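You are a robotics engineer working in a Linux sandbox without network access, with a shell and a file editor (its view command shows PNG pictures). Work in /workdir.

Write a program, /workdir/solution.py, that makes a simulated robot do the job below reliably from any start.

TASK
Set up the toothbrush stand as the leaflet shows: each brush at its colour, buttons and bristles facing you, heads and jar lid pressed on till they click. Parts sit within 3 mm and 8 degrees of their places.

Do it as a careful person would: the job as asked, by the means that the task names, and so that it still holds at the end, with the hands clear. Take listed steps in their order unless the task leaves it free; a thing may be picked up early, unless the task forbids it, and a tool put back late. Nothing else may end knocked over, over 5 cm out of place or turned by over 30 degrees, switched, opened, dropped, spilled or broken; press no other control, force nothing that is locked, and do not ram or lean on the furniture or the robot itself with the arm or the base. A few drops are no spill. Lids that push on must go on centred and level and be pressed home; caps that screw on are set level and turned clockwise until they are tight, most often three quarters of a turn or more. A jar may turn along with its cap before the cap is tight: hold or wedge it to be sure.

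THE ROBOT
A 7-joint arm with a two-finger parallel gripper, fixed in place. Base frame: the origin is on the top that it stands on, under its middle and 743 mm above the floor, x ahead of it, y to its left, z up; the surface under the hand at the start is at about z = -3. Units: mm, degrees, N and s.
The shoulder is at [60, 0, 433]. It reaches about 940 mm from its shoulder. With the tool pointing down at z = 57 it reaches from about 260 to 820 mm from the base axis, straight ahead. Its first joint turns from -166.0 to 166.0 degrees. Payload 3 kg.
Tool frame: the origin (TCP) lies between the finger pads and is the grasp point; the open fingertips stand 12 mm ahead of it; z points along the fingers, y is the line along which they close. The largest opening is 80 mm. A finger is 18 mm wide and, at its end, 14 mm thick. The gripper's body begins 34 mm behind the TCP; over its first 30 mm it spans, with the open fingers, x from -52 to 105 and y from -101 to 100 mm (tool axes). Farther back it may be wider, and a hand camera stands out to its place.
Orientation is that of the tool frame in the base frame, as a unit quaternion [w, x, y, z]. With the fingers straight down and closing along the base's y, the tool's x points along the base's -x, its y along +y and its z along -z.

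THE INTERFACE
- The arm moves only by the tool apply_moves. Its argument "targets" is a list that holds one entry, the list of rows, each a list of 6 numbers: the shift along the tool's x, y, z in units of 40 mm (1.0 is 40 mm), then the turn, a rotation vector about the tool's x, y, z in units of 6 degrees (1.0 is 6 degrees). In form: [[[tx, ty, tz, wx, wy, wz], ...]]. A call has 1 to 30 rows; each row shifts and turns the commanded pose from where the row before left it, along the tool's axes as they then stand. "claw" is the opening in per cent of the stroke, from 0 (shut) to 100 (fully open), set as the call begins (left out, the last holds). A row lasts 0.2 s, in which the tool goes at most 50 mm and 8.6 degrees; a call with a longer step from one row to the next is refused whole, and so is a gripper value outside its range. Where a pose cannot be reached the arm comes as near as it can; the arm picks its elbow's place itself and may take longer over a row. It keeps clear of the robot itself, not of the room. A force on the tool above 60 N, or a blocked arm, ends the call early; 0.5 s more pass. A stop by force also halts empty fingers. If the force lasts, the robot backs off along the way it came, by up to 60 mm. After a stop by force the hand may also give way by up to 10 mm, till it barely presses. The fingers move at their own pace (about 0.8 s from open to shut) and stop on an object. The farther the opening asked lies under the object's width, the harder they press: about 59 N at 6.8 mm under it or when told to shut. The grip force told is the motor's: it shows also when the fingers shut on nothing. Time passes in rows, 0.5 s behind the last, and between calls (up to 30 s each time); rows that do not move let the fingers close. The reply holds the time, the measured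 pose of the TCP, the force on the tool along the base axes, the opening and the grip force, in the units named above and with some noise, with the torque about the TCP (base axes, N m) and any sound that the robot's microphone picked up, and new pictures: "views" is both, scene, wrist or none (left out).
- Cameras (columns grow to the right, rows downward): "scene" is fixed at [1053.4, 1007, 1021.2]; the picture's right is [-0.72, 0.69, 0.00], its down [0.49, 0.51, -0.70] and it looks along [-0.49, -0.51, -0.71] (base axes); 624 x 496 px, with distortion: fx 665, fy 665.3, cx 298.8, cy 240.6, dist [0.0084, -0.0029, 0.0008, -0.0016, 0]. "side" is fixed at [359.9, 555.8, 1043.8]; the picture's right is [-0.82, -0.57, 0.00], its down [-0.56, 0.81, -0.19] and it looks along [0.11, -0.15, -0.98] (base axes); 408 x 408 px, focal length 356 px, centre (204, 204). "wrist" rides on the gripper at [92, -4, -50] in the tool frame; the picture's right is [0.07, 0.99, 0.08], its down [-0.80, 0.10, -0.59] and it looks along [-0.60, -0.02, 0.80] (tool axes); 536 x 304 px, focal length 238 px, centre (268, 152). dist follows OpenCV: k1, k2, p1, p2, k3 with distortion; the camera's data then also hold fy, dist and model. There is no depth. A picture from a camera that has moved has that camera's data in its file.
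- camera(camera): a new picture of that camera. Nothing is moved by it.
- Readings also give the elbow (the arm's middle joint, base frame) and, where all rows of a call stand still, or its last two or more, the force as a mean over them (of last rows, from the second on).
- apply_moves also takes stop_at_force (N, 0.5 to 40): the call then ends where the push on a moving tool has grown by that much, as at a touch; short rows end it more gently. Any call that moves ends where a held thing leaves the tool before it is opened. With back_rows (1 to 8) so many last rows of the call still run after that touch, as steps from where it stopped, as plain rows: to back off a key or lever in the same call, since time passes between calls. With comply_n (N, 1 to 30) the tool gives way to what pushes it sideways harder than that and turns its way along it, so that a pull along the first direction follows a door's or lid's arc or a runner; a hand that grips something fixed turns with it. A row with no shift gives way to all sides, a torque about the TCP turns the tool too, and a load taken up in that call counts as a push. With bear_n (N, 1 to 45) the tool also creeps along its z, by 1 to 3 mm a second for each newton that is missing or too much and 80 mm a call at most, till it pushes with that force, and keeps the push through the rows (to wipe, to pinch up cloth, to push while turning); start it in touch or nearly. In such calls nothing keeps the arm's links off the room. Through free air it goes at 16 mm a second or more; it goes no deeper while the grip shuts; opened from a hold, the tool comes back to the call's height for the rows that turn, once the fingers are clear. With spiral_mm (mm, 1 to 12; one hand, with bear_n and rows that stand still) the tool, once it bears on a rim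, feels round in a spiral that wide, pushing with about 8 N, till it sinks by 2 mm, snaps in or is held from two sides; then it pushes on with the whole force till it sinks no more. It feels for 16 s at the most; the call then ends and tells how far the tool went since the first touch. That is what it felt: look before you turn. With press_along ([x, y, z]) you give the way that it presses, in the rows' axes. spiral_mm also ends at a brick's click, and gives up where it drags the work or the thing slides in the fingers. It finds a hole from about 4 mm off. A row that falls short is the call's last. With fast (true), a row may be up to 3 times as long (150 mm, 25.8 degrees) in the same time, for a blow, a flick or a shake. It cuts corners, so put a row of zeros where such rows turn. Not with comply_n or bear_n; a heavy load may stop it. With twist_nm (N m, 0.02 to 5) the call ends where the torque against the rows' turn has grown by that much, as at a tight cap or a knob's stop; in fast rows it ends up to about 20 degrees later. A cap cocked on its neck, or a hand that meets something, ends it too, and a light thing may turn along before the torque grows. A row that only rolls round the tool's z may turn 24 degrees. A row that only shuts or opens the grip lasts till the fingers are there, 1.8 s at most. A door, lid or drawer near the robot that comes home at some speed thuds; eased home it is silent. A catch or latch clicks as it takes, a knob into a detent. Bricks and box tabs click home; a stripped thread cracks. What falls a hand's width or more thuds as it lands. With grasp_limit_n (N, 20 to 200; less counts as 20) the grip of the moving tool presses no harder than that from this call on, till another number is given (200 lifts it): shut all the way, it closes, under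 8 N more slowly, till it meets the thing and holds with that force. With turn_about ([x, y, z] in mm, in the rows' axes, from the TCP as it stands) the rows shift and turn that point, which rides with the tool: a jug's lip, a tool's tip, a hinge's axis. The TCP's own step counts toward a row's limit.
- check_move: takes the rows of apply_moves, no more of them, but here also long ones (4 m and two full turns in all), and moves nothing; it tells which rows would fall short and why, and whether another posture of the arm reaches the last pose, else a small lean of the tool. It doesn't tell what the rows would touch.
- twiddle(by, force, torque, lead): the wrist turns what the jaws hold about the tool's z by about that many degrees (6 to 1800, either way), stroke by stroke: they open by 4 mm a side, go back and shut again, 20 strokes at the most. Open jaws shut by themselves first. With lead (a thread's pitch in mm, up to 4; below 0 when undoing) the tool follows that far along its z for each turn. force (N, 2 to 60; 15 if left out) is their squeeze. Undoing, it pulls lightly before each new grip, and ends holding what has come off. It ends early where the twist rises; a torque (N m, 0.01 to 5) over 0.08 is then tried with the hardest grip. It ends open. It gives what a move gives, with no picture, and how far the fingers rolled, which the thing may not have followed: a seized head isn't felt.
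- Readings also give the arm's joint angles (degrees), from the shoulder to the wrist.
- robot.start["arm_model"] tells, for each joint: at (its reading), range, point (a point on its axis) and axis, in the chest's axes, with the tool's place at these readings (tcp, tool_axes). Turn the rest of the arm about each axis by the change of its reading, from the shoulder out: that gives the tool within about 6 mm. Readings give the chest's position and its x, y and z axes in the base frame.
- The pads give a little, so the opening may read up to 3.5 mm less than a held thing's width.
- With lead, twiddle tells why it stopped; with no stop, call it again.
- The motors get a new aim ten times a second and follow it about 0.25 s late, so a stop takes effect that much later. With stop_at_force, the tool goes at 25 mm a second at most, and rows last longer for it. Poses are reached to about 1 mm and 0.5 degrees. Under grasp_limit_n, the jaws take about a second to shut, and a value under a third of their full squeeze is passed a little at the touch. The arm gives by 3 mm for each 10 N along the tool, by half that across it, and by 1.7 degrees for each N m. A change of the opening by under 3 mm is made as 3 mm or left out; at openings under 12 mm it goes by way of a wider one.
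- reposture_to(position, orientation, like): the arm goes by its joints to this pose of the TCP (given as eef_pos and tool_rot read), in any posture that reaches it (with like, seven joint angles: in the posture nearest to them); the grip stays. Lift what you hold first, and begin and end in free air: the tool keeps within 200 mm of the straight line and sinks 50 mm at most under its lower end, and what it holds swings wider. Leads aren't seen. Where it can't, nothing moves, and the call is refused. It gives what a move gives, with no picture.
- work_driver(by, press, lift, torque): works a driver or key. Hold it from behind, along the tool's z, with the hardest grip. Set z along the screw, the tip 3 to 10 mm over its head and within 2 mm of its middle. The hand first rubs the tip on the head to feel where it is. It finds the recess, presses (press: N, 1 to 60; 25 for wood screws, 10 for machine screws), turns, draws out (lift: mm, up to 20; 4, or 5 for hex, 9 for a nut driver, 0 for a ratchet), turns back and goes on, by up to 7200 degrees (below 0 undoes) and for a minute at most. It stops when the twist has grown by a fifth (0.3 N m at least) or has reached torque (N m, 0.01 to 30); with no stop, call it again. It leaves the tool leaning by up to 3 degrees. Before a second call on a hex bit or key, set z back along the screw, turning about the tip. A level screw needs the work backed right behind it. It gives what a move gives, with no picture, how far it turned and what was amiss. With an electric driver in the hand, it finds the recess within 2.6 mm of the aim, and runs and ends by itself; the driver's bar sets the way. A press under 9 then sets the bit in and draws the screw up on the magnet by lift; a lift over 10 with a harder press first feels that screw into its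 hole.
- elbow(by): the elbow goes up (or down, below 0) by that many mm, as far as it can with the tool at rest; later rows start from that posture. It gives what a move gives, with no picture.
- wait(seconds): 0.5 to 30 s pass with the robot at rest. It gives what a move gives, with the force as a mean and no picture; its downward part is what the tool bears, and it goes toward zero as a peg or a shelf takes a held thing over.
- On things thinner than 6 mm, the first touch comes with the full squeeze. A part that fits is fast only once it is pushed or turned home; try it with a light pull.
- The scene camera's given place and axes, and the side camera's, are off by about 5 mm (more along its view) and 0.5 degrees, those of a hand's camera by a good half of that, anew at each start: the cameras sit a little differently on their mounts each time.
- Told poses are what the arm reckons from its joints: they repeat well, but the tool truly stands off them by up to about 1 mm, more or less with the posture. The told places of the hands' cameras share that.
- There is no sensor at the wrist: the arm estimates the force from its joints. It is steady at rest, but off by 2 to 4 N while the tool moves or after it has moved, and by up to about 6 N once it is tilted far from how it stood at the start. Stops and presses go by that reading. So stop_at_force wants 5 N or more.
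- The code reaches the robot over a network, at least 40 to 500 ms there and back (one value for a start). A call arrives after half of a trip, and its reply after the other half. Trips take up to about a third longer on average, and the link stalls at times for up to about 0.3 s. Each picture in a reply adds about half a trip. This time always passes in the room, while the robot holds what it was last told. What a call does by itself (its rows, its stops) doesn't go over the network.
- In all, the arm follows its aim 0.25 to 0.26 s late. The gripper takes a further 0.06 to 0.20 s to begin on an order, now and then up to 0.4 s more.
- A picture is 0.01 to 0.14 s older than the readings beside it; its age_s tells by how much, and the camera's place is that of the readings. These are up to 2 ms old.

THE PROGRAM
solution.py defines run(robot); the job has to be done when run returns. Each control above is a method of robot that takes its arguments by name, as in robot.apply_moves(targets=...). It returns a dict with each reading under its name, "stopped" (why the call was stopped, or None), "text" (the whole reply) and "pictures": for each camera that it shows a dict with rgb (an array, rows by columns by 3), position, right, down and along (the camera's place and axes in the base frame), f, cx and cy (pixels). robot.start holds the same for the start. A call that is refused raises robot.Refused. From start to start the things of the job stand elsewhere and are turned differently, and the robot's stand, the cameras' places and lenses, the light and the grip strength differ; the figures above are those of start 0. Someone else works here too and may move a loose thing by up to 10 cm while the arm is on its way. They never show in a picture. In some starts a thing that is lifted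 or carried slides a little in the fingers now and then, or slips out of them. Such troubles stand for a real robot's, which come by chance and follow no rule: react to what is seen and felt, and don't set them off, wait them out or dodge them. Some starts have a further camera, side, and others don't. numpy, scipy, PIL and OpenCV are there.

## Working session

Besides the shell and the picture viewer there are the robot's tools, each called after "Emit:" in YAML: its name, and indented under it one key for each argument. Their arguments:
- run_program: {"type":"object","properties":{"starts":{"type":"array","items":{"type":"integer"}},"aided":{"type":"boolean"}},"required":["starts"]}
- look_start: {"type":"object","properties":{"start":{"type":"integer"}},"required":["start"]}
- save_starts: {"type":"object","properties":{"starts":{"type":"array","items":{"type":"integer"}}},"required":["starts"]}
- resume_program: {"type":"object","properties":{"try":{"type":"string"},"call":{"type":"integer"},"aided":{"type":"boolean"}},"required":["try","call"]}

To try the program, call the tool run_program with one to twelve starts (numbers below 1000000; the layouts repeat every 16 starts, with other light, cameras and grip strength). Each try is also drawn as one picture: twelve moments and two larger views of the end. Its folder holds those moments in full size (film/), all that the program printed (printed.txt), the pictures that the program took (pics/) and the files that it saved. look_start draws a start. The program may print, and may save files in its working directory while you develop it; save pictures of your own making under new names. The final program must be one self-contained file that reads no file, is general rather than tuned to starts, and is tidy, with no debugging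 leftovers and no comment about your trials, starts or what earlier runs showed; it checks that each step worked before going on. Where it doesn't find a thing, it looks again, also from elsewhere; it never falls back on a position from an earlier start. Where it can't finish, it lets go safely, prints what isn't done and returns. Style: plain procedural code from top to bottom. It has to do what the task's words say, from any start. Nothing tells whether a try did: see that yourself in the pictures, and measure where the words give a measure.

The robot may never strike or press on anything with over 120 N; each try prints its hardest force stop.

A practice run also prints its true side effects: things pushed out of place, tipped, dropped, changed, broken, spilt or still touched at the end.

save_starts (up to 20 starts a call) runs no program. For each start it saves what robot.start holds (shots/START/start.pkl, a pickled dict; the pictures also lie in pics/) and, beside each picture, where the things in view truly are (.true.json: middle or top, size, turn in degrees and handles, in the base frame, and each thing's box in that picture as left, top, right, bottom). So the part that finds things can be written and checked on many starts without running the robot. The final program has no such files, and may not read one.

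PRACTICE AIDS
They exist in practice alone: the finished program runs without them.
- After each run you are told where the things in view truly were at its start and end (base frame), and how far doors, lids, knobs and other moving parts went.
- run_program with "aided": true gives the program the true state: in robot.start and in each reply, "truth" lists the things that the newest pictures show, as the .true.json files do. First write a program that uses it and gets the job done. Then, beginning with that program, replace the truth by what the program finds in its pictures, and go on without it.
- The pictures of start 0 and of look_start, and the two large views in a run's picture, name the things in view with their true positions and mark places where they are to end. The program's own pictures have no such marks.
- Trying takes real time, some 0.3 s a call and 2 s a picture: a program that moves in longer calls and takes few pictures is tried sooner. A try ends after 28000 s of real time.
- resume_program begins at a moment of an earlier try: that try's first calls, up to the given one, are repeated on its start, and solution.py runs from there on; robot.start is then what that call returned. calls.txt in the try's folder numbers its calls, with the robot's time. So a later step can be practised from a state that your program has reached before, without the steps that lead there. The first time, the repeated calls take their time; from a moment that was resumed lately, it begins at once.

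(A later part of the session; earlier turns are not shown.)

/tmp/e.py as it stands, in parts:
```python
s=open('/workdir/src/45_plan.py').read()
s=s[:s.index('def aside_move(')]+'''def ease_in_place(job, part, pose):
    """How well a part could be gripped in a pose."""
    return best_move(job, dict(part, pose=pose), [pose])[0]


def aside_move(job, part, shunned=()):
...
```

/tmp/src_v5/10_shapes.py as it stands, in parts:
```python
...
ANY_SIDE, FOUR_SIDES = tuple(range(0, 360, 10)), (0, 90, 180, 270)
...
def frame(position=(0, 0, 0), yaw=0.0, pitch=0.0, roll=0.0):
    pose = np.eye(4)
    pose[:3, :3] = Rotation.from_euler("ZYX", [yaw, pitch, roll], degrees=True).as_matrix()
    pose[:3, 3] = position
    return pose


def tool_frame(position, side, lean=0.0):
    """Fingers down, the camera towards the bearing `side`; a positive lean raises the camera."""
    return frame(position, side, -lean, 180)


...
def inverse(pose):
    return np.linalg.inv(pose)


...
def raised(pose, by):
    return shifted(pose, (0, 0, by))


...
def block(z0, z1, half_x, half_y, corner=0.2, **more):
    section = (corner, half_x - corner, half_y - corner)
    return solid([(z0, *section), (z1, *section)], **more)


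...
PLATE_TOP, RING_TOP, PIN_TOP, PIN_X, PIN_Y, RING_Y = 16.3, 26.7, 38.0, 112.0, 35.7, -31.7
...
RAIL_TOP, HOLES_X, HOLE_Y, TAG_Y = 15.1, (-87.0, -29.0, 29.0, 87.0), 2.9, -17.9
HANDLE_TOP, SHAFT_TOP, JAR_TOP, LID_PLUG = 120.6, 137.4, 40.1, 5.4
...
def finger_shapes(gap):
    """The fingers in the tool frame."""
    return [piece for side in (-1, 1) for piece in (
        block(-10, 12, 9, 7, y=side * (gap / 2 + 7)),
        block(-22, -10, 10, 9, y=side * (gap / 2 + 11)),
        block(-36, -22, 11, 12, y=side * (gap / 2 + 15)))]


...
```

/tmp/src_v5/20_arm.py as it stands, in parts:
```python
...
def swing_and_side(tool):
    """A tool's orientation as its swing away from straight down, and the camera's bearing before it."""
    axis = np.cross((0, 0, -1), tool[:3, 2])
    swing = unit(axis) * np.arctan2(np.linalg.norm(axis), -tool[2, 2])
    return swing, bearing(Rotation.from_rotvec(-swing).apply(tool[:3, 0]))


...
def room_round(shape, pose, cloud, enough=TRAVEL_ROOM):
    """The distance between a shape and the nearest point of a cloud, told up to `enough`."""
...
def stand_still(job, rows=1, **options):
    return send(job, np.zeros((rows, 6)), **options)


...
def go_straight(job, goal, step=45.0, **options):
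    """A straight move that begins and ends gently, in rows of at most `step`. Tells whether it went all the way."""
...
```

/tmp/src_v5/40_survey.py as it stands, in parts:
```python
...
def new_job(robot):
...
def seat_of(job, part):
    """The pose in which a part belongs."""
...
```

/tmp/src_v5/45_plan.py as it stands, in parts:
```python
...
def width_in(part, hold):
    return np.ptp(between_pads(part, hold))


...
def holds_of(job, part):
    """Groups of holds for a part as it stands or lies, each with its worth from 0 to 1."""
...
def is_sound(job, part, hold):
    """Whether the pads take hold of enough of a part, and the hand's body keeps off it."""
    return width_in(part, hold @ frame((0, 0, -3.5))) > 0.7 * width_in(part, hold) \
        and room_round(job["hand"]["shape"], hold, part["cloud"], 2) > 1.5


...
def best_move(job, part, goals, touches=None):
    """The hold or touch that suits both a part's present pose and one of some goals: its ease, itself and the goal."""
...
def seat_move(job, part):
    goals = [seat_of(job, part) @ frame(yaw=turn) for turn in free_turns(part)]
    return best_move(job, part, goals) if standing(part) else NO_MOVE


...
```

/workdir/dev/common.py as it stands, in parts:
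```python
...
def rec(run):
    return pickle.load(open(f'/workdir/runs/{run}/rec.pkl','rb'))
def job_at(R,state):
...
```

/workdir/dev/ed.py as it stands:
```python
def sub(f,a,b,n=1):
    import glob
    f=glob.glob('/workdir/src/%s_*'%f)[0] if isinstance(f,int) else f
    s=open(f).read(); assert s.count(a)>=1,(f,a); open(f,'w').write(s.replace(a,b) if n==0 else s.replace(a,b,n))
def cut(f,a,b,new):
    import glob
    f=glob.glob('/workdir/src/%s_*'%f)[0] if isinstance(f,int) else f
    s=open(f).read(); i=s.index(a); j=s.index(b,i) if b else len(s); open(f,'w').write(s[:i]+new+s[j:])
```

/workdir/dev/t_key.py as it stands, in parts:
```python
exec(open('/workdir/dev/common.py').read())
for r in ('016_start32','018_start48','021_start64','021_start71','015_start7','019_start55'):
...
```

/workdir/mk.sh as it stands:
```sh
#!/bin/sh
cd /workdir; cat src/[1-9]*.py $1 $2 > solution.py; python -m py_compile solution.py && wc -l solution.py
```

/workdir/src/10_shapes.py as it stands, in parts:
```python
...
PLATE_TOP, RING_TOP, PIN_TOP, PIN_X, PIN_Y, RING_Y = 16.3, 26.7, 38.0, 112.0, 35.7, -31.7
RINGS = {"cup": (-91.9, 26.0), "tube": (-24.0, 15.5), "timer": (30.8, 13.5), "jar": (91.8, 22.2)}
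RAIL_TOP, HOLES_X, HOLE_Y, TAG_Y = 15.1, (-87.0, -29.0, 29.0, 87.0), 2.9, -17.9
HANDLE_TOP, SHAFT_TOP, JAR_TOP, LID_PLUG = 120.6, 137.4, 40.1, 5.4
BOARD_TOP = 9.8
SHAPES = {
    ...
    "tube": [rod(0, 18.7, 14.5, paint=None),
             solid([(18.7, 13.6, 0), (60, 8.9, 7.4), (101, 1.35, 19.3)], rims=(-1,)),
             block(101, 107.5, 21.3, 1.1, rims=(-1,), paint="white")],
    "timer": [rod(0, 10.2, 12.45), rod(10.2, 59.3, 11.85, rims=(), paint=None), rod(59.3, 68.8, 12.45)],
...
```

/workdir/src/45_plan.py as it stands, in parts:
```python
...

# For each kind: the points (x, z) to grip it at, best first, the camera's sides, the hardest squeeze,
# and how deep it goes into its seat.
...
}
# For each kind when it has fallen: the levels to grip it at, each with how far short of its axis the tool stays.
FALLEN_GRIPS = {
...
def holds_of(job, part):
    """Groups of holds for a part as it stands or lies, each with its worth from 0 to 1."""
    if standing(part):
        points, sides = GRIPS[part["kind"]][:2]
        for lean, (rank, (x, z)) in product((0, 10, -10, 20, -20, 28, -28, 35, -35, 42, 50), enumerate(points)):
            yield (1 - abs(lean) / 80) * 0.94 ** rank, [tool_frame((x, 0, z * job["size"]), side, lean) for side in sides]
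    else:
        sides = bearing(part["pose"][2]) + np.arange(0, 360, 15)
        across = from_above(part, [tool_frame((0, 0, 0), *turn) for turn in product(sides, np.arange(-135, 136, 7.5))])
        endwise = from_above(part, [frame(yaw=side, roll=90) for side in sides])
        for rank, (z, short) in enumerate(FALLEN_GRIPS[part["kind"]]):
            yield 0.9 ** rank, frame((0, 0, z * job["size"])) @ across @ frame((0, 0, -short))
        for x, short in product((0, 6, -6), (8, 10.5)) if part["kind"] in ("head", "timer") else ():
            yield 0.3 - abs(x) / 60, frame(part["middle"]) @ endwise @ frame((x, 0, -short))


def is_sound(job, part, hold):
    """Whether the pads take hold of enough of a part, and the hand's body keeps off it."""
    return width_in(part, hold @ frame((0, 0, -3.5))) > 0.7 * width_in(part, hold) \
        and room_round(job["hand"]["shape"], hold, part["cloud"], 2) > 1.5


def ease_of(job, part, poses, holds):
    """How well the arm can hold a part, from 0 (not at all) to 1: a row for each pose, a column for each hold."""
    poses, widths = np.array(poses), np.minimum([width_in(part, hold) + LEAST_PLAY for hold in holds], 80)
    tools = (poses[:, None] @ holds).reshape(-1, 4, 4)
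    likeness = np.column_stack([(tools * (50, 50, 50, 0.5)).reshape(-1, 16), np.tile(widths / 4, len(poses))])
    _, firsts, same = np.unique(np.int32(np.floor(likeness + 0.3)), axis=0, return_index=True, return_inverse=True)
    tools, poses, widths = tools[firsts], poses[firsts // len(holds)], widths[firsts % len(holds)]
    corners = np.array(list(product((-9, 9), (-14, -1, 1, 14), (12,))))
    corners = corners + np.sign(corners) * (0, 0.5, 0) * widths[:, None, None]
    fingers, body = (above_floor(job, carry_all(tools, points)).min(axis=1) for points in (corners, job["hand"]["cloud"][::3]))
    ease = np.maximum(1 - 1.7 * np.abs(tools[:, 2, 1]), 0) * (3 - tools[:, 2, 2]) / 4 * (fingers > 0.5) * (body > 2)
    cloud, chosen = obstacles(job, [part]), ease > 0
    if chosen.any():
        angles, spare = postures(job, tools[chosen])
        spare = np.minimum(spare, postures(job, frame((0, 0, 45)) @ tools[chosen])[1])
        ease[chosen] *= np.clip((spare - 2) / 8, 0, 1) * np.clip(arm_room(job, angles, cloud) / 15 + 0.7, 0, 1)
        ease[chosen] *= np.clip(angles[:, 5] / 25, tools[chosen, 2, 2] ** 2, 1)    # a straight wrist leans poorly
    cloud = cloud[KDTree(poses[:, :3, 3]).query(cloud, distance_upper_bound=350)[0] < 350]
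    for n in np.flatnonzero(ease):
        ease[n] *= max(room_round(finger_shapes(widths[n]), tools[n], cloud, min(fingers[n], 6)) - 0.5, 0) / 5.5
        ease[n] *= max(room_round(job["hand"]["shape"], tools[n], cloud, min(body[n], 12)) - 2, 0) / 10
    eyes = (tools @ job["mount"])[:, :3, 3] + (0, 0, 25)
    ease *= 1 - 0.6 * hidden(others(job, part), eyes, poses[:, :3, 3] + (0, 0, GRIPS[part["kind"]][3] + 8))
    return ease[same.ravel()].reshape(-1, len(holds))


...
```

Emit:
run_program:
  starts: [71,7,55]
  aided: true

```text
start 71: the program ran to its end; ended at 351 s after 228 calls; force stops 0; side effects: brushes paste broken; picture: runs/022_start71/film.png
truly, at the start (base frame, mm): toothbrush stand middle [466.0, 294.0, 17.0], turned 121.0 degrees; white brush rail middle [267.0, 476.0, 16.0], turned 35.0 degrees; red toothbrush handle middle [568.0, 117.0, 75.0], turned -47.0 degrees; red toothbrush head middle [648.0, 105.0, 43.0], turned 94.0 degrees; yellow toothbrush handle middle [601.0, 74.0, 75.0], turned -69.0 degrees; yellow toothbrush head middle [734.0, 40.0, 43.0], turned 120.0 degrees; green toothbrush handle middle [668.0, -10.0, 75.0], turned 116.0 degrees; green toothbrush head middle [610.0, 151.0, 43.0], turned 123.0 degrees; blue toothbrush handle middle [635.0, 32.0, 75.0], turned -101.0 degrees; blue toothbrush head middle [689.0, 105.0, 43.0], turned 124.0 degrees; teal rinsing cup middle [167.0, 587.0, 43.0], turned -117.0 degrees; pink toothpaste tube middle [202.0, 525.0, 61.0], turned -113.0 degrees; orange sand timer middle [242.0, 628.0, 42.0], turned -166.0 degrees; white floss pick jar middle [251.0, 560.0, 28.0], turned -74.0 degrees; bamboo jar lid middle [289.0, 653.0, 16.0], turned -175.0 degrees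; brush stand leaflet middle [319.0, 66.0, 132.0], turned 127.0 degrees
truly, at the end (base frame, mm): toothbrush stand middle [466.0, 294.0, 17.0], turned 121.0 degrees; white brush rail middle [267.0, 476.0, 16.0], turned 35.0 degrees; red toothbrush handle middle [568.0, 117.0, 75.0], turned -47.0 degrees; red toothbrush head middle [648.0, 105.0, 43.0], turned 94.0 degrees; yellow toothbrush handle middle [601.0, 74.0, 75.0], turned -69.0 degrees; yellow toothbrush head middle [734.0, 40.0, 43.0], turned 120.0 degrees; green toothbrush handle middle [668.0, -10.0, 75.0], turned 116.0 degrees; green toothbrush head middle [610.0, 151.0, 43.0], turned 123.0 degrees; blue toothbrush handle middle [635.0, 32.0, 75.0], turned -101.0 degrees; blue toothbrush head middle [689.0, 105.0, 43.0], turned 124.0 degrees; teal rinsing cup middle [167.0, 587.0, 43.0], turned -117.0 degrees; pink toothpaste tube middle [202.0, 538.0, 61.0], turned -115.0 degrees; orange sand timer middle [242.0, 629.0, 42.0], turned -166.0 degrees; white floss pick jar middle [251.0, 560.0, 28.0], turned -74.0 degrees; bamboo jar lid middle [289.0, 653.0, 16.0], turned -175.0 degrees; rinsing things board middle [244.0, 541.0, 4.0], turned 120.0 degrees
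99 41.2>41.0/0.0 38.0>38.2/0.1! 34.8>34.2/5.0! => 34.2 5.3 28.0 2 -113.0
99 40.3>40.0/0.1 37.1>37.2/0.0 33.9>29.5/14.2! => 33.5 0.1 9.0 0 -113.0
99 36.5>36.5/0.0 33.3>33.7/0.4 30.1>26.7/17.3! => 30.2 1.3 28.0 2 -113.0
99 33.2>33.3/0.0 30.0>30.7/0.6 26.8>27.4/2.8! => 27.7 3.7 28.0 1 -114.0
99 33.3>33.7/0.0 30.1>30.0/0.7 26.9>24.2/18.9! => 27.2 0.9 18.0 0 -113.0
99 33.9>34.3/0.1 30.7>30.2/0.0 27.5>27.6/0.8 => 27.6 0.6 29.0 0 -114.0
99 33.2>33.6/0.0 30.0>29.5/0.2 26.8>27.0/1.3 => 27.0 1.1 29.0 0 -114.0
99 33.6>34.0/0.0 30.4>30.0/0.0 27.2>27.4/1.1 => 27.3 1.1 21.0 0 -114.0
99 34.1>34.4/0.1 30.9>31.4/0.1 27.7>27.6/1.1 => 27.6 1.3 29.0 1 -114.0
99 33.2>33.6/0.1 30.0>29.5/0.0 26.8>27.2/1.4 => 27.0 0.5 30.0 1 -115.0
99 33.7>34.2/0.1 30.5>30.1/0.0 27.3>27.4/0.6 => 27.4 1.0 11.0 0 -115.0
99 33.2>33.5/0.0 30.0>30.4/0.1 26.8>26.9/1.4! => 26.9 1.3 29.0 0 -115.0
99 33.5>33.9/0.0 30.3>30.0/0.1 27.1>27.3/1.1 => 27.3 1.6 12.0 0 -115.0
99 33.2>33.3/0.0 30.0>30.2/0.0 26.8>26.5/1.6! => 26.3 2.1 28.0 1 -115.0

start 7: the program ran to its end; ended at 391 s after 231 calls; force stops 0; side effects: brushes paste broken; the hand isn't clear of brushes paste; picture: runs/022_start7/film.png
truly, at the start (base frame, mm): toothbrush stand middle [466.0, 294.0, 17.0], turned 121.0 degrees; white brush rail middle [267.0, 476.0, 16.0], turned 35.0 degrees; red toothbrush handle middle [568.0, 117.0, 75.0], turned -47.0 degrees; red toothbrush head middle [648.0, 106.0, 43.0], turned 94.0 degrees; yellow toothbrush handle middle [601.0, 75.0, 75.0], turned -69.0 degrees; yellow toothbrush head middle [734.0, 40.0, 43.0], turned 120.0 degrees; green toothbrush handle middle [668.0, -10.0, 75.0], turned 116.0 degrees; green toothbrush head middle [610.0, 152.0, 43.0], turned 123.0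 degrees; blue toothbrush handle middle [635.0, 32.0, 75.0], turned -101.0 degrees; blue toothbrush head middle [689.0, 105.0, 43.0], turned 124.0 degrees; teal rinsing cup middle [167.0, 587.0, 43.0], turned -117.0 degrees; pink toothpaste tube middle [201.0, 525.0, 61.0], turned -113.0 degrees; orange sand timer middle [242.0, 629.0, 42.0], turned -166.0 degrees; white floss pick jar middle [250.0, 560.0, 28.0], turned -74.0 degrees; bamboo jar lid middle [289.0, 653.0, 16.0], turned -175.0 degrees; brush stand leaflet middle [319.0, 66.0, 132.0], turned 127.0 degrees
truly, at the end (base frame, mm): toothbrush stand middle [466.0, 294.0, 17.0], turned 121.0 degrees; white brush rail middle [266.0, 476.0, 16.0], turned 35.0 degrees; red toothbrush handle middle [568.0, 117.0, 75.0], turned -47.0 degrees; red toothbrush head middle [648.0, 106.0, 43.0], turned 94.0 degrees; yellow toothbrush handle middle [601.0, 75.0, 75.0], turned -69.0 degrees; yellow toothbrush head middle [734.0, 40.0, 43.0], turned 120.0 degrees; green toothbrush handle middle [668.0, -10.0, 75.0], turned 116.0 degrees; green toothbrush head middle [610.0, 152.0, 43.0], turned 123.0 degrees; blue toothbrush handle middle [635.0, 32.0, 75.0], turned -101.0 degrees; blue toothbrush head middle [689.0, 105.0, 43.0], turned 124.0 degrees; teal rinsing cup middle [167.0, 587.0, 43.0], turned -117.0 degrees; pink toothpaste tube middle [205.0, 527.0, 61.0], turned -112.0 degrees; orange sand timer middle [242.0, 629.0, 42.0], turned -166.0 degrees; white floss pick jar middle [292.0, 562.0, 28.0], turned -74.0 degrees; bamboo jar lid middle [289.0, 653.0, 16.0], turned -175.0 degrees; rinsing things board middle [244.0, 541.0, 4.0], turned 120.0 degrees
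80 37.9>38.1/0.8 34.7>33.9/3.9! 31.5>26.9/19.5! => 31.5 0.5 25.0 0 -113.0
80 34.0>34.3/0.1 30.8>30.4/0.6 27.6>27.6/4.6! => 27.6 4.1 28.0 1 -112.0
80 33.3>33.6/0.0 30.1>28.7/2.0 26.9>26.9/5.5 => 26.9 5.8 20.0 0 -113.0
80 32.9>32.9/0.1 29.7>28.7/2.1 26.5>26.9/5.5 => 26.9 5.4 28.0 0 -113.0
80 33.6>33.9/0.0 30.4>30.1/0.6 27.2>27.3/4.3 => 27.3 4.5 28.0 1 -113.0
80 33.9>34.3/0.1 30.7>30.4/0.7 27.5>27.6/3.7! => 27.6 3.6 29.0 0 -113.0
80 33.2>33.6/0.1 30.0>29.7/0.8 26.8>26.9/4.9 => 26.9 5.6 29.0 0 -114.0
80 33.6>33.2/0.0 30.4>30.4/1.1 27.2>27.3/4.4 => 27.3 3.8 28.0 1 -114.0
80 34.3>34.3/0.0 31.1>31.5/0.1 27.9>28.0/2.8 => 28.0 2.4 28.0 0 -114.0
80 33.6>33.9/0.1 30.4>30.4/0.3 27.2>27.3/4.2 => 27.3 4.4 27.0 0 -113.0
80 34.3>34.3/0.0 31.1>31.5/0.1 27.9>28.3/2.9 => 28.0 2.1 28.0 0 -113.0
80 32.9>33.2/0.2 29.7>28.7/1.8 26.5>26.9/4.6 => 26.9 5.4 29.0 0 -113.0
80 33.6>33.2/0.1 30.4>30.4/0.9 27.2>27.3/4.1! => 27.3 3.8 29.0 1 -113.0
80 32.9>33.2/0.1 29.7>29.7/1.4! 26.5>26.9/6.2 => 26.9 5.3 28.0 0 -113.0

start 55: the program ran to its end; ended at 54 s after 29 calls; force stops 0; side effects: the hand isn't clear of brushes paste; picture: runs/022_start55/film.png
truly, at the start (base frame, mm): toothbrush stand middle [466.0, 294.0, 17.0], turned 121.0 degrees; white brush rail middle [267.0, 476.0, 16.0], turned 35.0 degrees; red toothbrush handle middle [568.0, 117.0, 75.0], turned -47.0 degrees; red toothbrush head middle [648.0, 105.0, 43.0], turned 94.0 degrees; yellow toothbrush handle middle [601.0, 74.0, 75.0], turned -69.0 degrees; yellow toothbrush head middle [734.0, 40.0, 43.0], turned 120.0 degrees; green toothbrush handle middle [668.0, -10.0, 75.0], turned 116.0 degrees; green toothbrush head middle [610.0, 151.0, 43.0], turned 123.0 degrees; blue toothbrush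 handle middle [635.0, 32.0, 75.0], turned -101.0 degrees; blue toothbrush head middle [689.0, 105.0, 43.0], turned 124.0 degrees; teal rinsing cup middle [167.0, 587.0, 43.0], turned -117.0 degrees; pink toothpaste tube middle [202.0, 525.0, 61.0], turned -113.0 degrees; orange sand timer middle [242.0, 628.0, 42.0], turned -166.0 degrees; white floss pick jar middle [251.0, 560.0, 28.0], turned -74.0 degrees; bamboo jar lid middle [289.0, 653.0, 16.0], turned -175.0 degrees; toothbrush board middle [640.0, 71.0, 9.0], turned 128.0 degrees
truly, at the end (base frame, mm): toothbrush stand middle [466.0, 294.0, 17.0], turned 121.0 degrees; white brush rail middle [267.0, 476.0, 16.0], turned 35.0 degrees; red toothbrush handle middle [568.0, 117.0, 75.0], turned -47.0 degrees; red toothbrush head middle [648.0, 105.0, 43.0], turned 94.0 degrees; yellow toothbrush handle middle [601.0, 74.0, 75.0], turned -69.0 degrees; yellow toothbrush head middle [734.0, 40.0, 43.0], turned 120.0 degrees; green toothbrush handle middle [668.0, -10.0, 75.0], turned 116.0 degrees; green toothbrush head middle [610.0, 151.0, 43.0], turned 123.0 degrees; blue toothbrush handle middle [635.0, 32.0, 75.0], turned -101.0 degrees; blue toothbrush head middle [689.0, 105.0, 43.0], turned 124.0 degrees; teal rinsing cup middle [167.0, 587.0, 43.0], turned -117.0 degrees; pink toothpaste tube middle [202.0, 523.0, 61.0], turned -114.0 degrees; orange sand timer middle [242.0, 629.0, 42.0], turned -166.0 degrees; white floss pick jar middle [251.0, 560.0, 28.0], turned -74.0 degrees; bamboo jar lid middle [289.0, 653.0, 16.0], turned -175.0 degrees; rinsing things board middle [244.0, 541.0, 4.0], turned 120.0 degrees
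74 (32.8, 16.2, False) => 32.8 15.6 27.0 0 -113.0
74 (32.8, 16.0, False) => 32.8 16.6 27.0 1 -114.0
74 (32.5, 16.6, False) => 32.5 16.7 28.0 0 -114.0
```

```bash
cd /workdir && python - <<'EOF'
exec(open('dev/ed.py').read())
cut(45,'# For each kind: the points','# For each kind when','''# For each kind: the points to grip it at, best first, the camera's sides, the hardest squeeze,
# and how deep it goes into its seat.
GRIPS = {
    "rail": (list(product((0, 12, -12, 26, -26, 42, -42, 58, -58, 75, -75), [0], [16.5])), (0, 180), 200, PIN_HEIGHT),
    "handle": ([(0, 0, 107), (0, 0, 112)], ANY_SIDE, 200, RAIL_TOP),
    "head": ([(0, 0, 57), (0, 0, 64), (0, 0, 72)], FOUR_SIDES, 200, SHAFT_TOP - HANDLE_TOP),
    "cup": ([(0, 0, 58), (0, 0, 65), (0, 0, 72)], ANY_SIDE, 20, RING_HEIGHT),
    "tube": ([(0, 0, 72), (0, 4.5, 75), (0, -4.5, 75)], FOUR_SIDES, 20, RING_HEIGHT),
    "timer": ([(0, 0, 58), (0, 0, 69)], ANY_SIDE, 25, RING_HEIGHT),
    "jar": ([(0, 0, 28), (0, 0, 34), (0, 0, 40)], ANY_SIDE, 30, RING_HEIGHT),
    "lid": ([(0, 0, 19.5)], ANY_SIDE, 200, LID_PLUG),
}
''')
sub(10,'RINGS = {','RING_HEIGHT, PIN_HEIGHT = RING_TOP - PLATE_TOP, PIN_TOP - PLATE_TOP\nRINGS = {')
sub(10,'BOARD_TOP = 9.8','BOARD_TOP, TUBE_SEAM = 9.8, 101.0')
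sub(10,'(101, 1.35, 19.3)','(TUBE_SEAM, 1.35, 19.3)'); sub(10,'block(101, 107.5','block(TUBE_SEAM, 107.5')
sub(45,'(rank, (x, z)) in','(rank, point) in')
sub(45,'tool_frame((x, 0, z * job["size"]), side, lean)','tool_frame(np.multiply(point, job["size"]), side, lean)')
cut(45,'def is_sound','def ease_of','''def is_sound(job, part, hold):
    """Whether the pads take hold of enough of a part, and the hand's body keeps off it.

    The fingers must also keep off the tube's seam, which buckles when it is squeezed edge to edge.
    """
    width = width_in(part, hold)
    seam = part["cloud"][(part["cloud"][:, 2] >= TUBE_SEAM * job["size"]) & (part["kind"] == "tube")]
    return width_in(part, hold @ frame((0, 0, -3.5))) > 0.7 * width \\
        and room_round(job["hand"]["shape"], hold, part["cloud"], 2) > 1.5 \\
        and room_round(finger_shapes(0.7 * width), hold, seam, 2) > 0.7


''')
EOF
cat > dev/t_tube2.py <<'EOF'
exec(open('/workdir/dev/common.py').read())
seen=set()
for d in sorted(glob.glob('/workdir/runs/0[12]*/rec.pkl'))[::-1]:
    r=d.split('/')[-2]; lay=int(r.split('start')[1])%16
    if lay in seen: continue
    R=rec(r); S=[s for s in R['states'] if s[0]=='plan' and s[1]=='tube']
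    if not S: continue
    try:
        job=job_at(R,S[0][3]); p=job['things']['tube']; p.setdefault('tried',[])
        e,h,g=seat_move(job,p)
        f=lambda h: None if h is None else (h[:3,3].round(),round(swing_and_side(h)[1]),round(np.degrees(np.arcsin(h[2,0]))))
        a=best_move(job,p,[p['pose']]); s=seat_of(job,p); b=best_move(job,dict(p,pose=s),[s])
        seen.add(lay); print(lay,r,'cup placed',job['things']['cup']['placed'],'%.2f'%e,f(h),'pick %.2f seat %.2f'%(a[0],b[0]),f(b[1]),s[:2,3].round())
    except Exception as ex: print(r,repr(ex))
print(sorted(seen))
print([ (f(h)) for w,H in holds_of(job,p) for h in H if is_sound(job,p,h) and round(swing_and_side(h)[1])==90])
EOF
python dev/t_tube2.py | sed 's/array//g'
```

```text
10 021_start74 cup placed False 0.13 (([-0., -5., 77.]), -90, -28) pick 0.53 seat 0.03 (([-0., -5., 77.]), -90, -28) [657. 290.]
7 021_start71 cup placed True 0.27 (([-0.,  0., 69.]), -90, -28) pick 0.94 seat 0.16 (([-0.,  0., 69.]), -90, -28) [504. 290.]
5 021_start69 cup placed False 0.60 (([ 0.,  4., 75.]), 90, -20) pick 0.94 seat 0.64 (([ 0., -4., 75.]), -90, -20) [399. 339.]
2 021_start66 cup placed False 0.07 (([ 0., -5., 76.]), -90, -20) pick 0.03 seat 0.64 (([ 0., -5., 76.]), -90, -20) [503. 241.]
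1 021_start65 cup placed False 0.27 (([ 0., -4., 74.]), 90, 50) pick 0.94 seat 0.31 (([ 0.,  0., 71.]), 90, 50) [410. 495.]
0 021_start64 cup placed True 0.18 (([ 0.,  5., 77.]), -90, 50) pick 0.53 seat 0.10 (([ 0., -5., 77.]), 90, 50) [439. 319.]
15 021_start63 cup placed False 0.31 (([ 0.,  0., 74.]), -90, 50) pick 0.58 seat 0.31 (([ 0.,  0., 74.]), 90, 50) [482. 268.]
13 021_start61 cup placed False 0.52 (([ 0., -4., 75.]), -90, -20) pick 0.94 seat 0.64 (([ 0., -4., 75.]), -90, -20) [549. 294.]
3 020_start35 cup placed False 0.60 (([-0.,  0., 71.]), -90, -28) pick 0.58 seat 0.61 (([-0.,  0., 71.]), -90, -28) [598. 136.]
14 019_start62 cup placed True 0.18 (([-0.,  0., 70.]), -90, -28) pick 0.94 seat 0.05 (([-0.,  0., 70.]), -90, -28) [501. 349.]
12 019_start60 cup placed True 0.15 (([-0.,  0., 70.]), -90, -28) pick 0.94 seat 0.06 (([-0.,  0., 70.]), -90, -28) [519. 154.]
11 019_start59 cup placed True 0.11 (([-0.,  0., 70.]), -90, -28) pick 0.94 seat 0.02 (([-0.,  0., 70.]), -90, -28) [519. 189.]
8 019_start56 cup placed False 0.68 (([ 0.,  4., 75.]), 90, -20) pick 0.94 seat 0.64 (([ 0., -4., 75.]), -90, -20) [426. 383.]
4 019_start52 cup placed True 0.12 (([-0.,  0., 70.]), -90, -28) pick 0.94 seat 0.07 (([-0.,  0., 70.]), -90, -28) [366. 360.]
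9 018_start57 cup placed True 0.29 (([ 0., -5., 77.]), -90, -20) pick 0.64 seat 0.13 (([ 0., -5., 77.]), -90, -20) [499. 262.]
6 018_start54 cup placed False 0.28 (([ 0.,  0., 74.]), -90, -35) pick 0.51 seat 0.31 (([ 0.,  0., 74.]), 90, 50) [465. 371.]
[0, 1, 2, 3, 4, 5, 6, 7, 8, 9, 10, 11, 12, 13, 14, 15]
[(([ 0., -5., 77.]), 90, 20), (([ 0.,  5., 77.]), 90, -20), (([ 0., -5., 77.]), 90, 28), (([ 0.,  5., 77.]), 90, -28), (([ 0.,  0., 74.]), 90, 35), (([ 0., -5., 77.]), 90, 35), (([ 0.,  0., 74.]), 90, -35), (([ 0.,  5., 77.]), 90, -35), (([ 0.,  0., 74.]), 90, 42), (([ 0.,  5., 77.]), 90, 42), (([ 0., -5., 77.]), 90, 42), (([ 0.,  0., 74.]), 90, 50), (([ 0.,  5., 77.]), 90, 50), (([ 0., -5., 77.]), 90, 50)]
```

```bash
cd /workdir && cat > dev/x_tube.py <<'EOF'


def run(robot):
    job=new_job(robot); job['floor'][:]=0; key=robot.start['pictures']['scene']['position'][0]
    def true(r): 
        t=[t for t in r['truth'] if 'tube' in t['name']][0]; return t
    t=true(robot.start); k=t['size'][2]/107.5; rng=np.random.default_rng(0)
    def tool(t,z,lean,off): return frame((*t['centre'][:2],t['foot_top_z'][0]),t['yaw'])@tool_frame((0,-off,z*k),90,lean)
    schemes=[(75,20,o) for o in (4.5,6,7.5,3,1.5,0,-1.5)]+[(77,10,0),(78,0,0)] if abs(key-1011)<3 else [(75,28,4.5),(75,28,7),(72,28,0),(72,28,-1.5),(72,28,-3),(77,0,0),(77,10,0),(80,0,0),(83,0,0)]
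    go_straight(job,raised(job['tool'],330-job['tool'][2,3])); go_straight(job,raised(tool(t,*schemes[0]),220))
    for s in schemes:
        g=tool(t,*s); o=54
        go_straight(job,raised(g,55),10,claw=o/.8); go_straight(job,g,4,stop_at_force=7); out=[]
        r=stand_still(job,4,claw=0,grasp_limit_n=20); out.append((r['finger_gap'],r['grip_force'],bool(r['stopped'])))
        e=(inverse(g)@job['tool'])[:3,3].round(1)
        go_straight(job,raised(g,20),8); r=stand_still(job,1,views='wrist'); u=true(r)
        print(s,e,*out[-3:],'=>',r['finger_gap'],r['grip_force'],u['foot_top_z'][0],u.get('tilt'),u['yaw'],np.subtract(u['centre'],t['centre'])[:2])
        go_straight(job,g,4); stand_still(job,3,claw=70); go_straight(job,raised(g,55),10); t=true(stand_still(job,1,views='wrist'))
        if t.get('tilt',0)>5 or r['finger_gap']<28: break
EOF
./mk.sh dev/x_tube.py
```

```text
2007 solution.py
```

Emit:
run_program:
  starts: [71,7]
  aided: true

```text
start 71: the program ran to its end; ended at 27 s after 11 calls; force stops 0; side effects: brushes paste broken; the hand isn't clear of brushes paste; picture: runs/023_start71/film.png
truly, at the start (base frame, mm): toothbrush stand middle [466.0, 294.0, 17.0], turned 121.0 degrees; white brush rail middle [267.0, 476.0, 16.0], turned 35.0 degrees; red toothbrush handle middle [568.0, 117.0, 75.0], turned -47.0 degrees; red toothbrush head middle [648.0, 105.0, 43.0], turned 94.0 degrees; yellow toothbrush handle middle [601.0, 74.0, 75.0], turned -69.0 degrees; yellow toothbrush head middle [734.0, 40.0, 43.0], turned 120.0 degrees; green toothbrush handle middle [668.0, -10.0, 75.0], turned 116.0 degrees; green toothbrush head middle [610.0, 151.0, 43.0], turned 123.0 degrees; blue toothbrush handle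 middle [635.0, 32.0, 75.0], turned -101.0 degrees; blue toothbrush head middle [689.0, 105.0, 43.0], turned 124.0 degrees; teal rinsing cup middle [167.0, 587.0, 43.0], turned -117.0 degrees; pink toothpaste tube middle [202.0, 525.0, 61.0], turned -113.0 degrees; orange sand timer middle [242.0, 628.0, 42.0], turned -166.0 degrees; white floss pick jar middle [251.0, 560.0, 28.0], turned -74.0 degrees; bamboo jar lid middle [289.0, 653.0, 16.0], turned -175.0 degrees; brush stand leaflet middle [319.0, 66.0, 132.0], turned 127.0 degrees
truly, at the end (base frame, mm): toothbrush stand middle [466.0, 294.0, 17.0], turned 121.0 degrees; white brush rail middle [267.0, 476.0, 16.0], turned 35.0 degrees; red toothbrush handle middle [568.0, 117.0, 75.0], turned -47.0 degrees; red toothbrush head middle [648.0, 105.0, 43.0], turned 94.0 degrees; yellow toothbrush handle middle [601.0, 74.0, 75.0], turned -69.0 degrees; yellow toothbrush head middle [734.0, 40.0, 43.0], turned 120.0 degrees; green toothbrush handle middle [668.0, -10.0, 75.0], turned 116.0 degrees; green toothbrush head middle [610.0, 151.0, 43.0], turned 123.0 degrees; blue toothbrush handle middle [635.0, 32.0, 75.0], turned -101.0 degrees; blue toothbrush head middle [689.0, 105.0, 43.0], turned 124.0 degrees; teal rinsing cup middle [167.0, 587.0, 43.0], turned -117.0 degrees; pink toothpaste tube middle [201.0, 523.0, 61.0], turned -114.0 degrees; orange sand timer middle [242.0, 628.0, 42.0], turned -166.0 degrees; white floss pick jar middle [251.0, 560.0, 28.0], turned -74.0 degrees; bamboo jar lid middle [289.0, 653.0, 16.0], turned -175.0 degrees; rinsing things board middle [244.0, 541.0, 4.0], turned 120.0 degrees
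(75, 20, 4.5) [ 0.1 -0.  -1.1] (25.1, 16.2, False) => 22.5 16.5 26.0 1 -114.0 [-1. -1.]

start 7: the program ran to its end; ended at 29 s after 11 calls; force stops 0; side effects: brushes paste broken; the hand isn't clear of brushes paste; picture: runs/023_start7/film.png
truly, at the start (base frame, mm): toothbrush stand middle [466.0, 294.0, 17.0], turned 121.0 degrees; white brush rail middle [267.0, 476.0, 16.0], turned 35.0 degrees; red toothbrush handle middle [568.0, 117.0, 75.0], turned -47.0 degrees; red toothbrush head middle [648.0, 106.0, 43.0], turned 94.0 degrees; yellow toothbrush handle middle [601.0, 75.0, 75.0], turned -69.0 degrees; yellow toothbrush head middle [734.0, 40.0, 43.0], turned 120.0 degrees; green toothbrush handle middle [668.0, -10.0, 75.0], turned 116.0 degrees; green toothbrush head middle [610.0, 152.0, 43.0], turned 123.0 degrees; blue toothbrush handle middle [635.0, 32.0, 75.0], turned -101.0 degrees; blue toothbrush head middle [689.0, 105.0, 43.0], turned 124.0 degrees; teal rinsing cup middle [167.0, 587.0, 43.0], turned -117.0 degrees; pink toothpaste tube middle [201.0, 525.0, 61.0], turned -113.0 degrees; orange sand timer middle [242.0, 629.0, 42.0], turned -166.0 degrees; white floss pick jar middle [250.0, 560.0, 28.0], turned -74.0 degrees; bamboo jar lid middle [289.0, 653.0, 16.0], turned -175.0 degrees; brush stand leaflet middle [319.0, 66.0, 132.0], turned 127.0 degrees
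truly, at the end (base frame, mm): toothbrush stand middle [466.0, 294.0, 17.0], turned 121.0 degrees; white brush rail middle [267.0, 476.0, 16.0], turned 35.0 degrees; red toothbrush handle middle [568.0, 117.0, 75.0], turned -47.0 degrees; red toothbrush head middle [648.0, 106.0, 43.0], turned 94.0 degrees; yellow toothbrush handle middle [601.0, 75.0, 75.0], turned -69.0 degrees; yellow toothbrush head middle [734.0, 40.0, 43.0], turned 120.0 degrees; green toothbrush handle middle [668.0, -10.0, 75.0], turned 116.0 degrees; green toothbrush head middle [610.0, 152.0, 43.0], turned 123.0 degrees; blue toothbrush handle middle [635.0, 32.0, 75.0], turned -101.0 degrees; blue toothbrush head middle [689.0, 105.0, 43.0], turned 124.0 degrees; teal rinsing cup middle [167.0, 587.0, 43.0], turned -117.0 degrees; pink toothpaste tube middle [202.0, 526.0, 61.0], turned -112.0 degrees; orange sand timer middle [242.0, 629.0, 42.0], turned -166.0 degrees; white floss pick jar middle [250.0, 560.0, 28.0], turned -74.0 degrees; bamboo jar lid middle [289.0, 653.0, 16.0], turned -175.0 degrees; rinsing things board middle [244.0, 541.0, 4.0], turned 120.0 degrees
(75, 28, 4.5) [ 0.4  0.2 -2. ] (24.5, 16.9, False) => 20.3 17.6 26.0 0 -112.0 [2. 0.]
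```

```bash
cd /workdir && python - <<'EOF'
exec(open('dev/ed.py').read())
f='dev/x_tube.py'
sub(f,'tool_frame((0,-off,z*k),90,lean)','tool_frame((0,off,z*k),-90,lean)')
cut(f,'    schemes=','    go_straight(job,raised(job','    schemes=[(56,52,0),(62,45,0),(66,42,0),(69,35,0),(72,30,0),(74,30,0),(76,30,0),(78,30,0),(80,30,0),(94,0,0)] if key>900 else [(74,30,0),(75,28,4.5),(75,20,4.5),(80,25,0),(94,0,0)]\n')
sub(f,"go_straight(job,g,4,stop_at_force=7);","go_straight(job,g,4,stop_at_force=7); go_straight(job,g,4,stop_at_force=7);")
sub(f,"raised(g,55),10,claw","raised(g,75),10,claw")
EOF
./mk.sh dev/x_tube.py
```

```text
2007 solution.py
```

Emit:
run_program:
  starts: [71,55]
  aided: true

```text
start 71: the program ran to its end; ended at 27 s after 12 calls; force stops 0; side effects: brushes paste broken; the hand isn't clear of brushes paste; picture: runs/024_start71/film.png
truly, at the start (base frame, mm): toothbrush stand middle [466.0, 294.0, 17.0], turned 121.0 degrees; white brush rail middle [267.0, 476.0, 16.0], turned 35.0 degrees; red toothbrush handle middle [568.0, 117.0, 75.0], turned -47.0 degrees; red toothbrush head middle [648.0, 105.0, 43.0], turned 94.0 degrees; yellow toothbrush handle middle [601.0, 74.0, 75.0], turned -69.0 degrees; yellow toothbrush head middle [734.0, 40.0, 43.0], turned 120.0 degrees; green toothbrush handle middle [668.0, -10.0, 75.0], turned 116.0 degrees; green toothbrush head middle [610.0, 151.0, 43.0], turned 123.0 degrees; blue toothbrush handle middle [635.0, 32.0, 75.0], turned -101.0 degrees; blue toothbrush head middle [689.0, 105.0, 43.0], turned 124.0 degrees; teal rinsing cup middle [167.0, 587.0, 43.0], turned -117.0 degrees; pink toothpaste tube middle [202.0, 525.0, 61.0], turned -113.0 degrees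; orange sand timer middle [242.0, 628.0, 42.0], turned -166.0 degrees; white floss pick jar middle [251.0, 560.0, 28.0], turned -74.0 degrees; bamboo jar lid middle [289.0, 653.0, 16.0], turned -175.0 degrees; brush stand leaflet middle [319.0, 66.0, 132.0], turned 127.0 degrees
truly, at the end (base frame, mm): toothbrush stand middle [466.0, 294.0, 17.0], turned 121.0 degrees; white brush rail middle [267.0, 476.0, 16.0], turned 35.0 degrees; red toothbrush handle middle [568.0, 117.0, 75.0], turned -47.0 degrees; red toothbrush head middle [648.0, 105.0, 43.0], turned 94.0 degrees; yellow toothbrush handle middle [601.0, 74.0, 75.0], turned -69.0 degrees; yellow toothbrush head middle [734.0, 40.0, 43.0], turned 120.0 degrees; green toothbrush handle middle [668.0, -10.0, 75.0], turned 116.0 degrees; green toothbrush head middle [610.0, 151.0, 43.0], turned 123.0 degrees; blue toothbrush handle middle [635.0, 32.0, 75.0], turned -101.0 degrees; blue toothbrush head middle [689.0, 105.0, 43.0], turned 124.0 degrees; teal rinsing cup middle [167.0, 587.0, 43.0], turned -117.0 degrees; pink toothpaste tube middle [203.0, 524.0, 61.0], turned -113.0 degrees; orange sand timer middle [242.0, 628.0, 42.0], turned -166.0 degrees; white floss pick jar middle [251.0, 560.0, 28.0], turned -74.0 degrees; bamboo jar lid middle [289.0, 653.0, 16.0], turned -175.0 degrees; rinsing things board middle [244.0, 541.0, 4.0], turned 120.0 degrees
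(56, 52, 0) [0.3 0.1 0.1] (23.7, 19.6, False) => 21.8 14.9 28.0 1 -113.0 [0. 0.]

start 55: the program ran to its end; ended at 96 s after 52 calls; force stops 0; side effects: none; picture: runs/024_start55/film.png
truly, at the start (base frame, mm): toothbrush stand middle [466.0, 294.0, 17.0], turned 121.0 degrees; white brush rail middle [267.0, 476.0, 16.0], turned 35.0 degrees; red toothbrush handle middle [568.0, 117.0, 75.0], turned -47.0 degrees; red toothbrush head middle [648.0, 105.0, 43.0], turned 94.0 degrees; yellow toothbrush handle middle [601.0, 74.0, 75.0], turned -69.0 degrees; yellow toothbrush head middle [734.0, 40.0, 43.0], turned 120.0 degrees; green toothbrush handle middle [668.0, -10.0, 75.0], turned 116.0 degrees; green toothbrush head middle [610.0, 151.0, 43.0], turned 123.0 degrees; blue toothbrush handle middle [635.0, 32.0, 75.0], turned -101.0 degrees; blue toothbrush head middle [689.0, 105.0, 43.0], turned 124.0 degrees; teal rinsing cup middle [167.0, 587.0, 43.0], turned -117.0 degrees; pink toothpaste tube middle [202.0, 525.0, 61.0], turned -113.0 degrees; orange sand timer middle [242.0, 628.0, 42.0], turned -166.0 degrees; white floss pick jar middle [251.0, 560.0, 28.0], turned -74.0 degrees; bamboo jar lid middle [289.0, 653.0, 16.0], turned -175.0 degrees; toothbrush board middle [640.0, 71.0, 9.0], turned 128.0 degrees
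truly, at the end (base frame, mm): toothbrush stand middle [466.0, 294.0, 17.0], turned 121.0 degrees; white brush rail middle [267.0, 476.0, 16.0], turned 35.0 degrees; red toothbrush handle middle [568.0, 117.0, 75.0], turned -47.0 degrees; red toothbrush head middle [648.0, 105.0, 43.0], turned 94.0 degrees; yellow toothbrush handle middle [601.0, 74.0, 75.0], turned -69.0 degrees; yellow toothbrush head middle [734.0, 40.0, 43.0], turned 120.0 degrees; green toothbrush handle middle [668.0, -10.0, 75.0], turned 116.0 degrees; green toothbrush head middle [610.0, 151.0, 43.0], turned 123.0 degrees; blue toothbrush handle middle [635.0, 32.0, 75.0], turned -101.0 degrees; blue toothbrush head middle [689.0, 105.0, 43.0], turned 124.0 degrees; teal rinsing cup middle [167.0, 587.0, 43.0], turned -117.0 degrees; pink toothpaste tube middle [201.0, 526.0, 61.0], turned -112.0 degrees; orange sand timer middle [242.0, 628.0, 42.0], turned -166.0 degrees; white floss pick jar middle [251.0, 560.0, 28.0], turned -74.0 degrees; bamboo jar lid middle [289.0, 653.0, 16.0], turned -175.0 degrees; rinsing things board middle [244.0, 541.0, 4.0], turned 120.0 degrees
(74, 30, 0) [ 0.4  0.1 -0.4] (32.8, 16.0, False) => 32.8 16.0 28.0 0 -113.0 [1. 0.]
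(75, 28, 4.5) [-0.5  0.2  0.1] (32.2, 14.8, False) => 32.2 14.9 28.0 1 -113.0 [0. 1.]
(75, 20, 4.5) [-0.4  0.4 -0.7] (32.2, 15.3, False) => 32.2 15.5 27.0 1 -112.0 [-1.  0.]
(80, 25, 0) [-0.   0.1  0.4] (33.6, 16.6, False) => 33.6 16.5 29.0 0 -113.0 [0. 0.]
(94, 0, 0) [-0.6  0.1  0.6] (35.7, 16.6, False) => 35.7 17.0 29.0 1 -112.0 [-1.  0.]
```

```bash
cd /workdir && cp /tmp/src_v5/* src/ && cat > dev/x_tube.py <<'EOF'


def run(robot):
    job=new_job(robot); job['floor'][:]=0; key=robot.start['pictures']['scene']['position'][0]
    def true(r): 
        t=[t for t in r['truth'] if 'tube' in t['name']][0]; return t
    t=true(robot.start); k=t['size'][2]/107.5; rng=np.random.default_rng(0)
    def tool(t,z,lean): return tool_frame((*t['centre'][:2],t['foot_top_z'][0]+z*k),t['yaw']-90,lean)
    g=tool(t,94,0)
    go_straight(job,raised(job['tool'],330-job['tool'][2,3])); go_straight(job,raised(g,220)); go_straight(job,raised(g,45),10,claw=70); go_straight(job,g,4);go_straight(job,g,4)
    def step(n,op):
        r=stand_still(job,n,claw=op/.8,grasp_limit_n=20); q=stand_still(job,1)
        return '%.1f>%.1f/%.1f%s>%.1f/%.1f%s'%(op,r['finger_gap'],r['grip_force'],'!' if r['stopped'] else '',q['finger_gap'],q['grip_force'],'!' if q['stopped'] else ''),r,q
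    if key<900:
        for n in (1,3):
          for op in (39,38,37,36):
            out=[]
            for i in range(8):
                step(1,48); step(1,op+3.3); s,r,q=step(n,op); out.append('%.0f%s/%.0f%s'%(r['grip_force'],'!' if r['stopped'] else '',q['grip_force'],'!' if q['stopped'] else ''))
            print(n,op,*out)
    elif key<1030:
        for op in (41,40,39,38,37,36,35,34,36,38): step(1,op+8); print(step(1,op)[0])
    else:
        for first in (44.7,43.6,42.5):
            step(1,50); print(*[step(1,op)[0] for op in first-3.2*np.arange(4)])
    stand_still(job,3,claw=70); go_straight(job,raised(g,125),10)
EOF
./mk.sh dev/x_tube.py
```

```text
2007 solution.py
```

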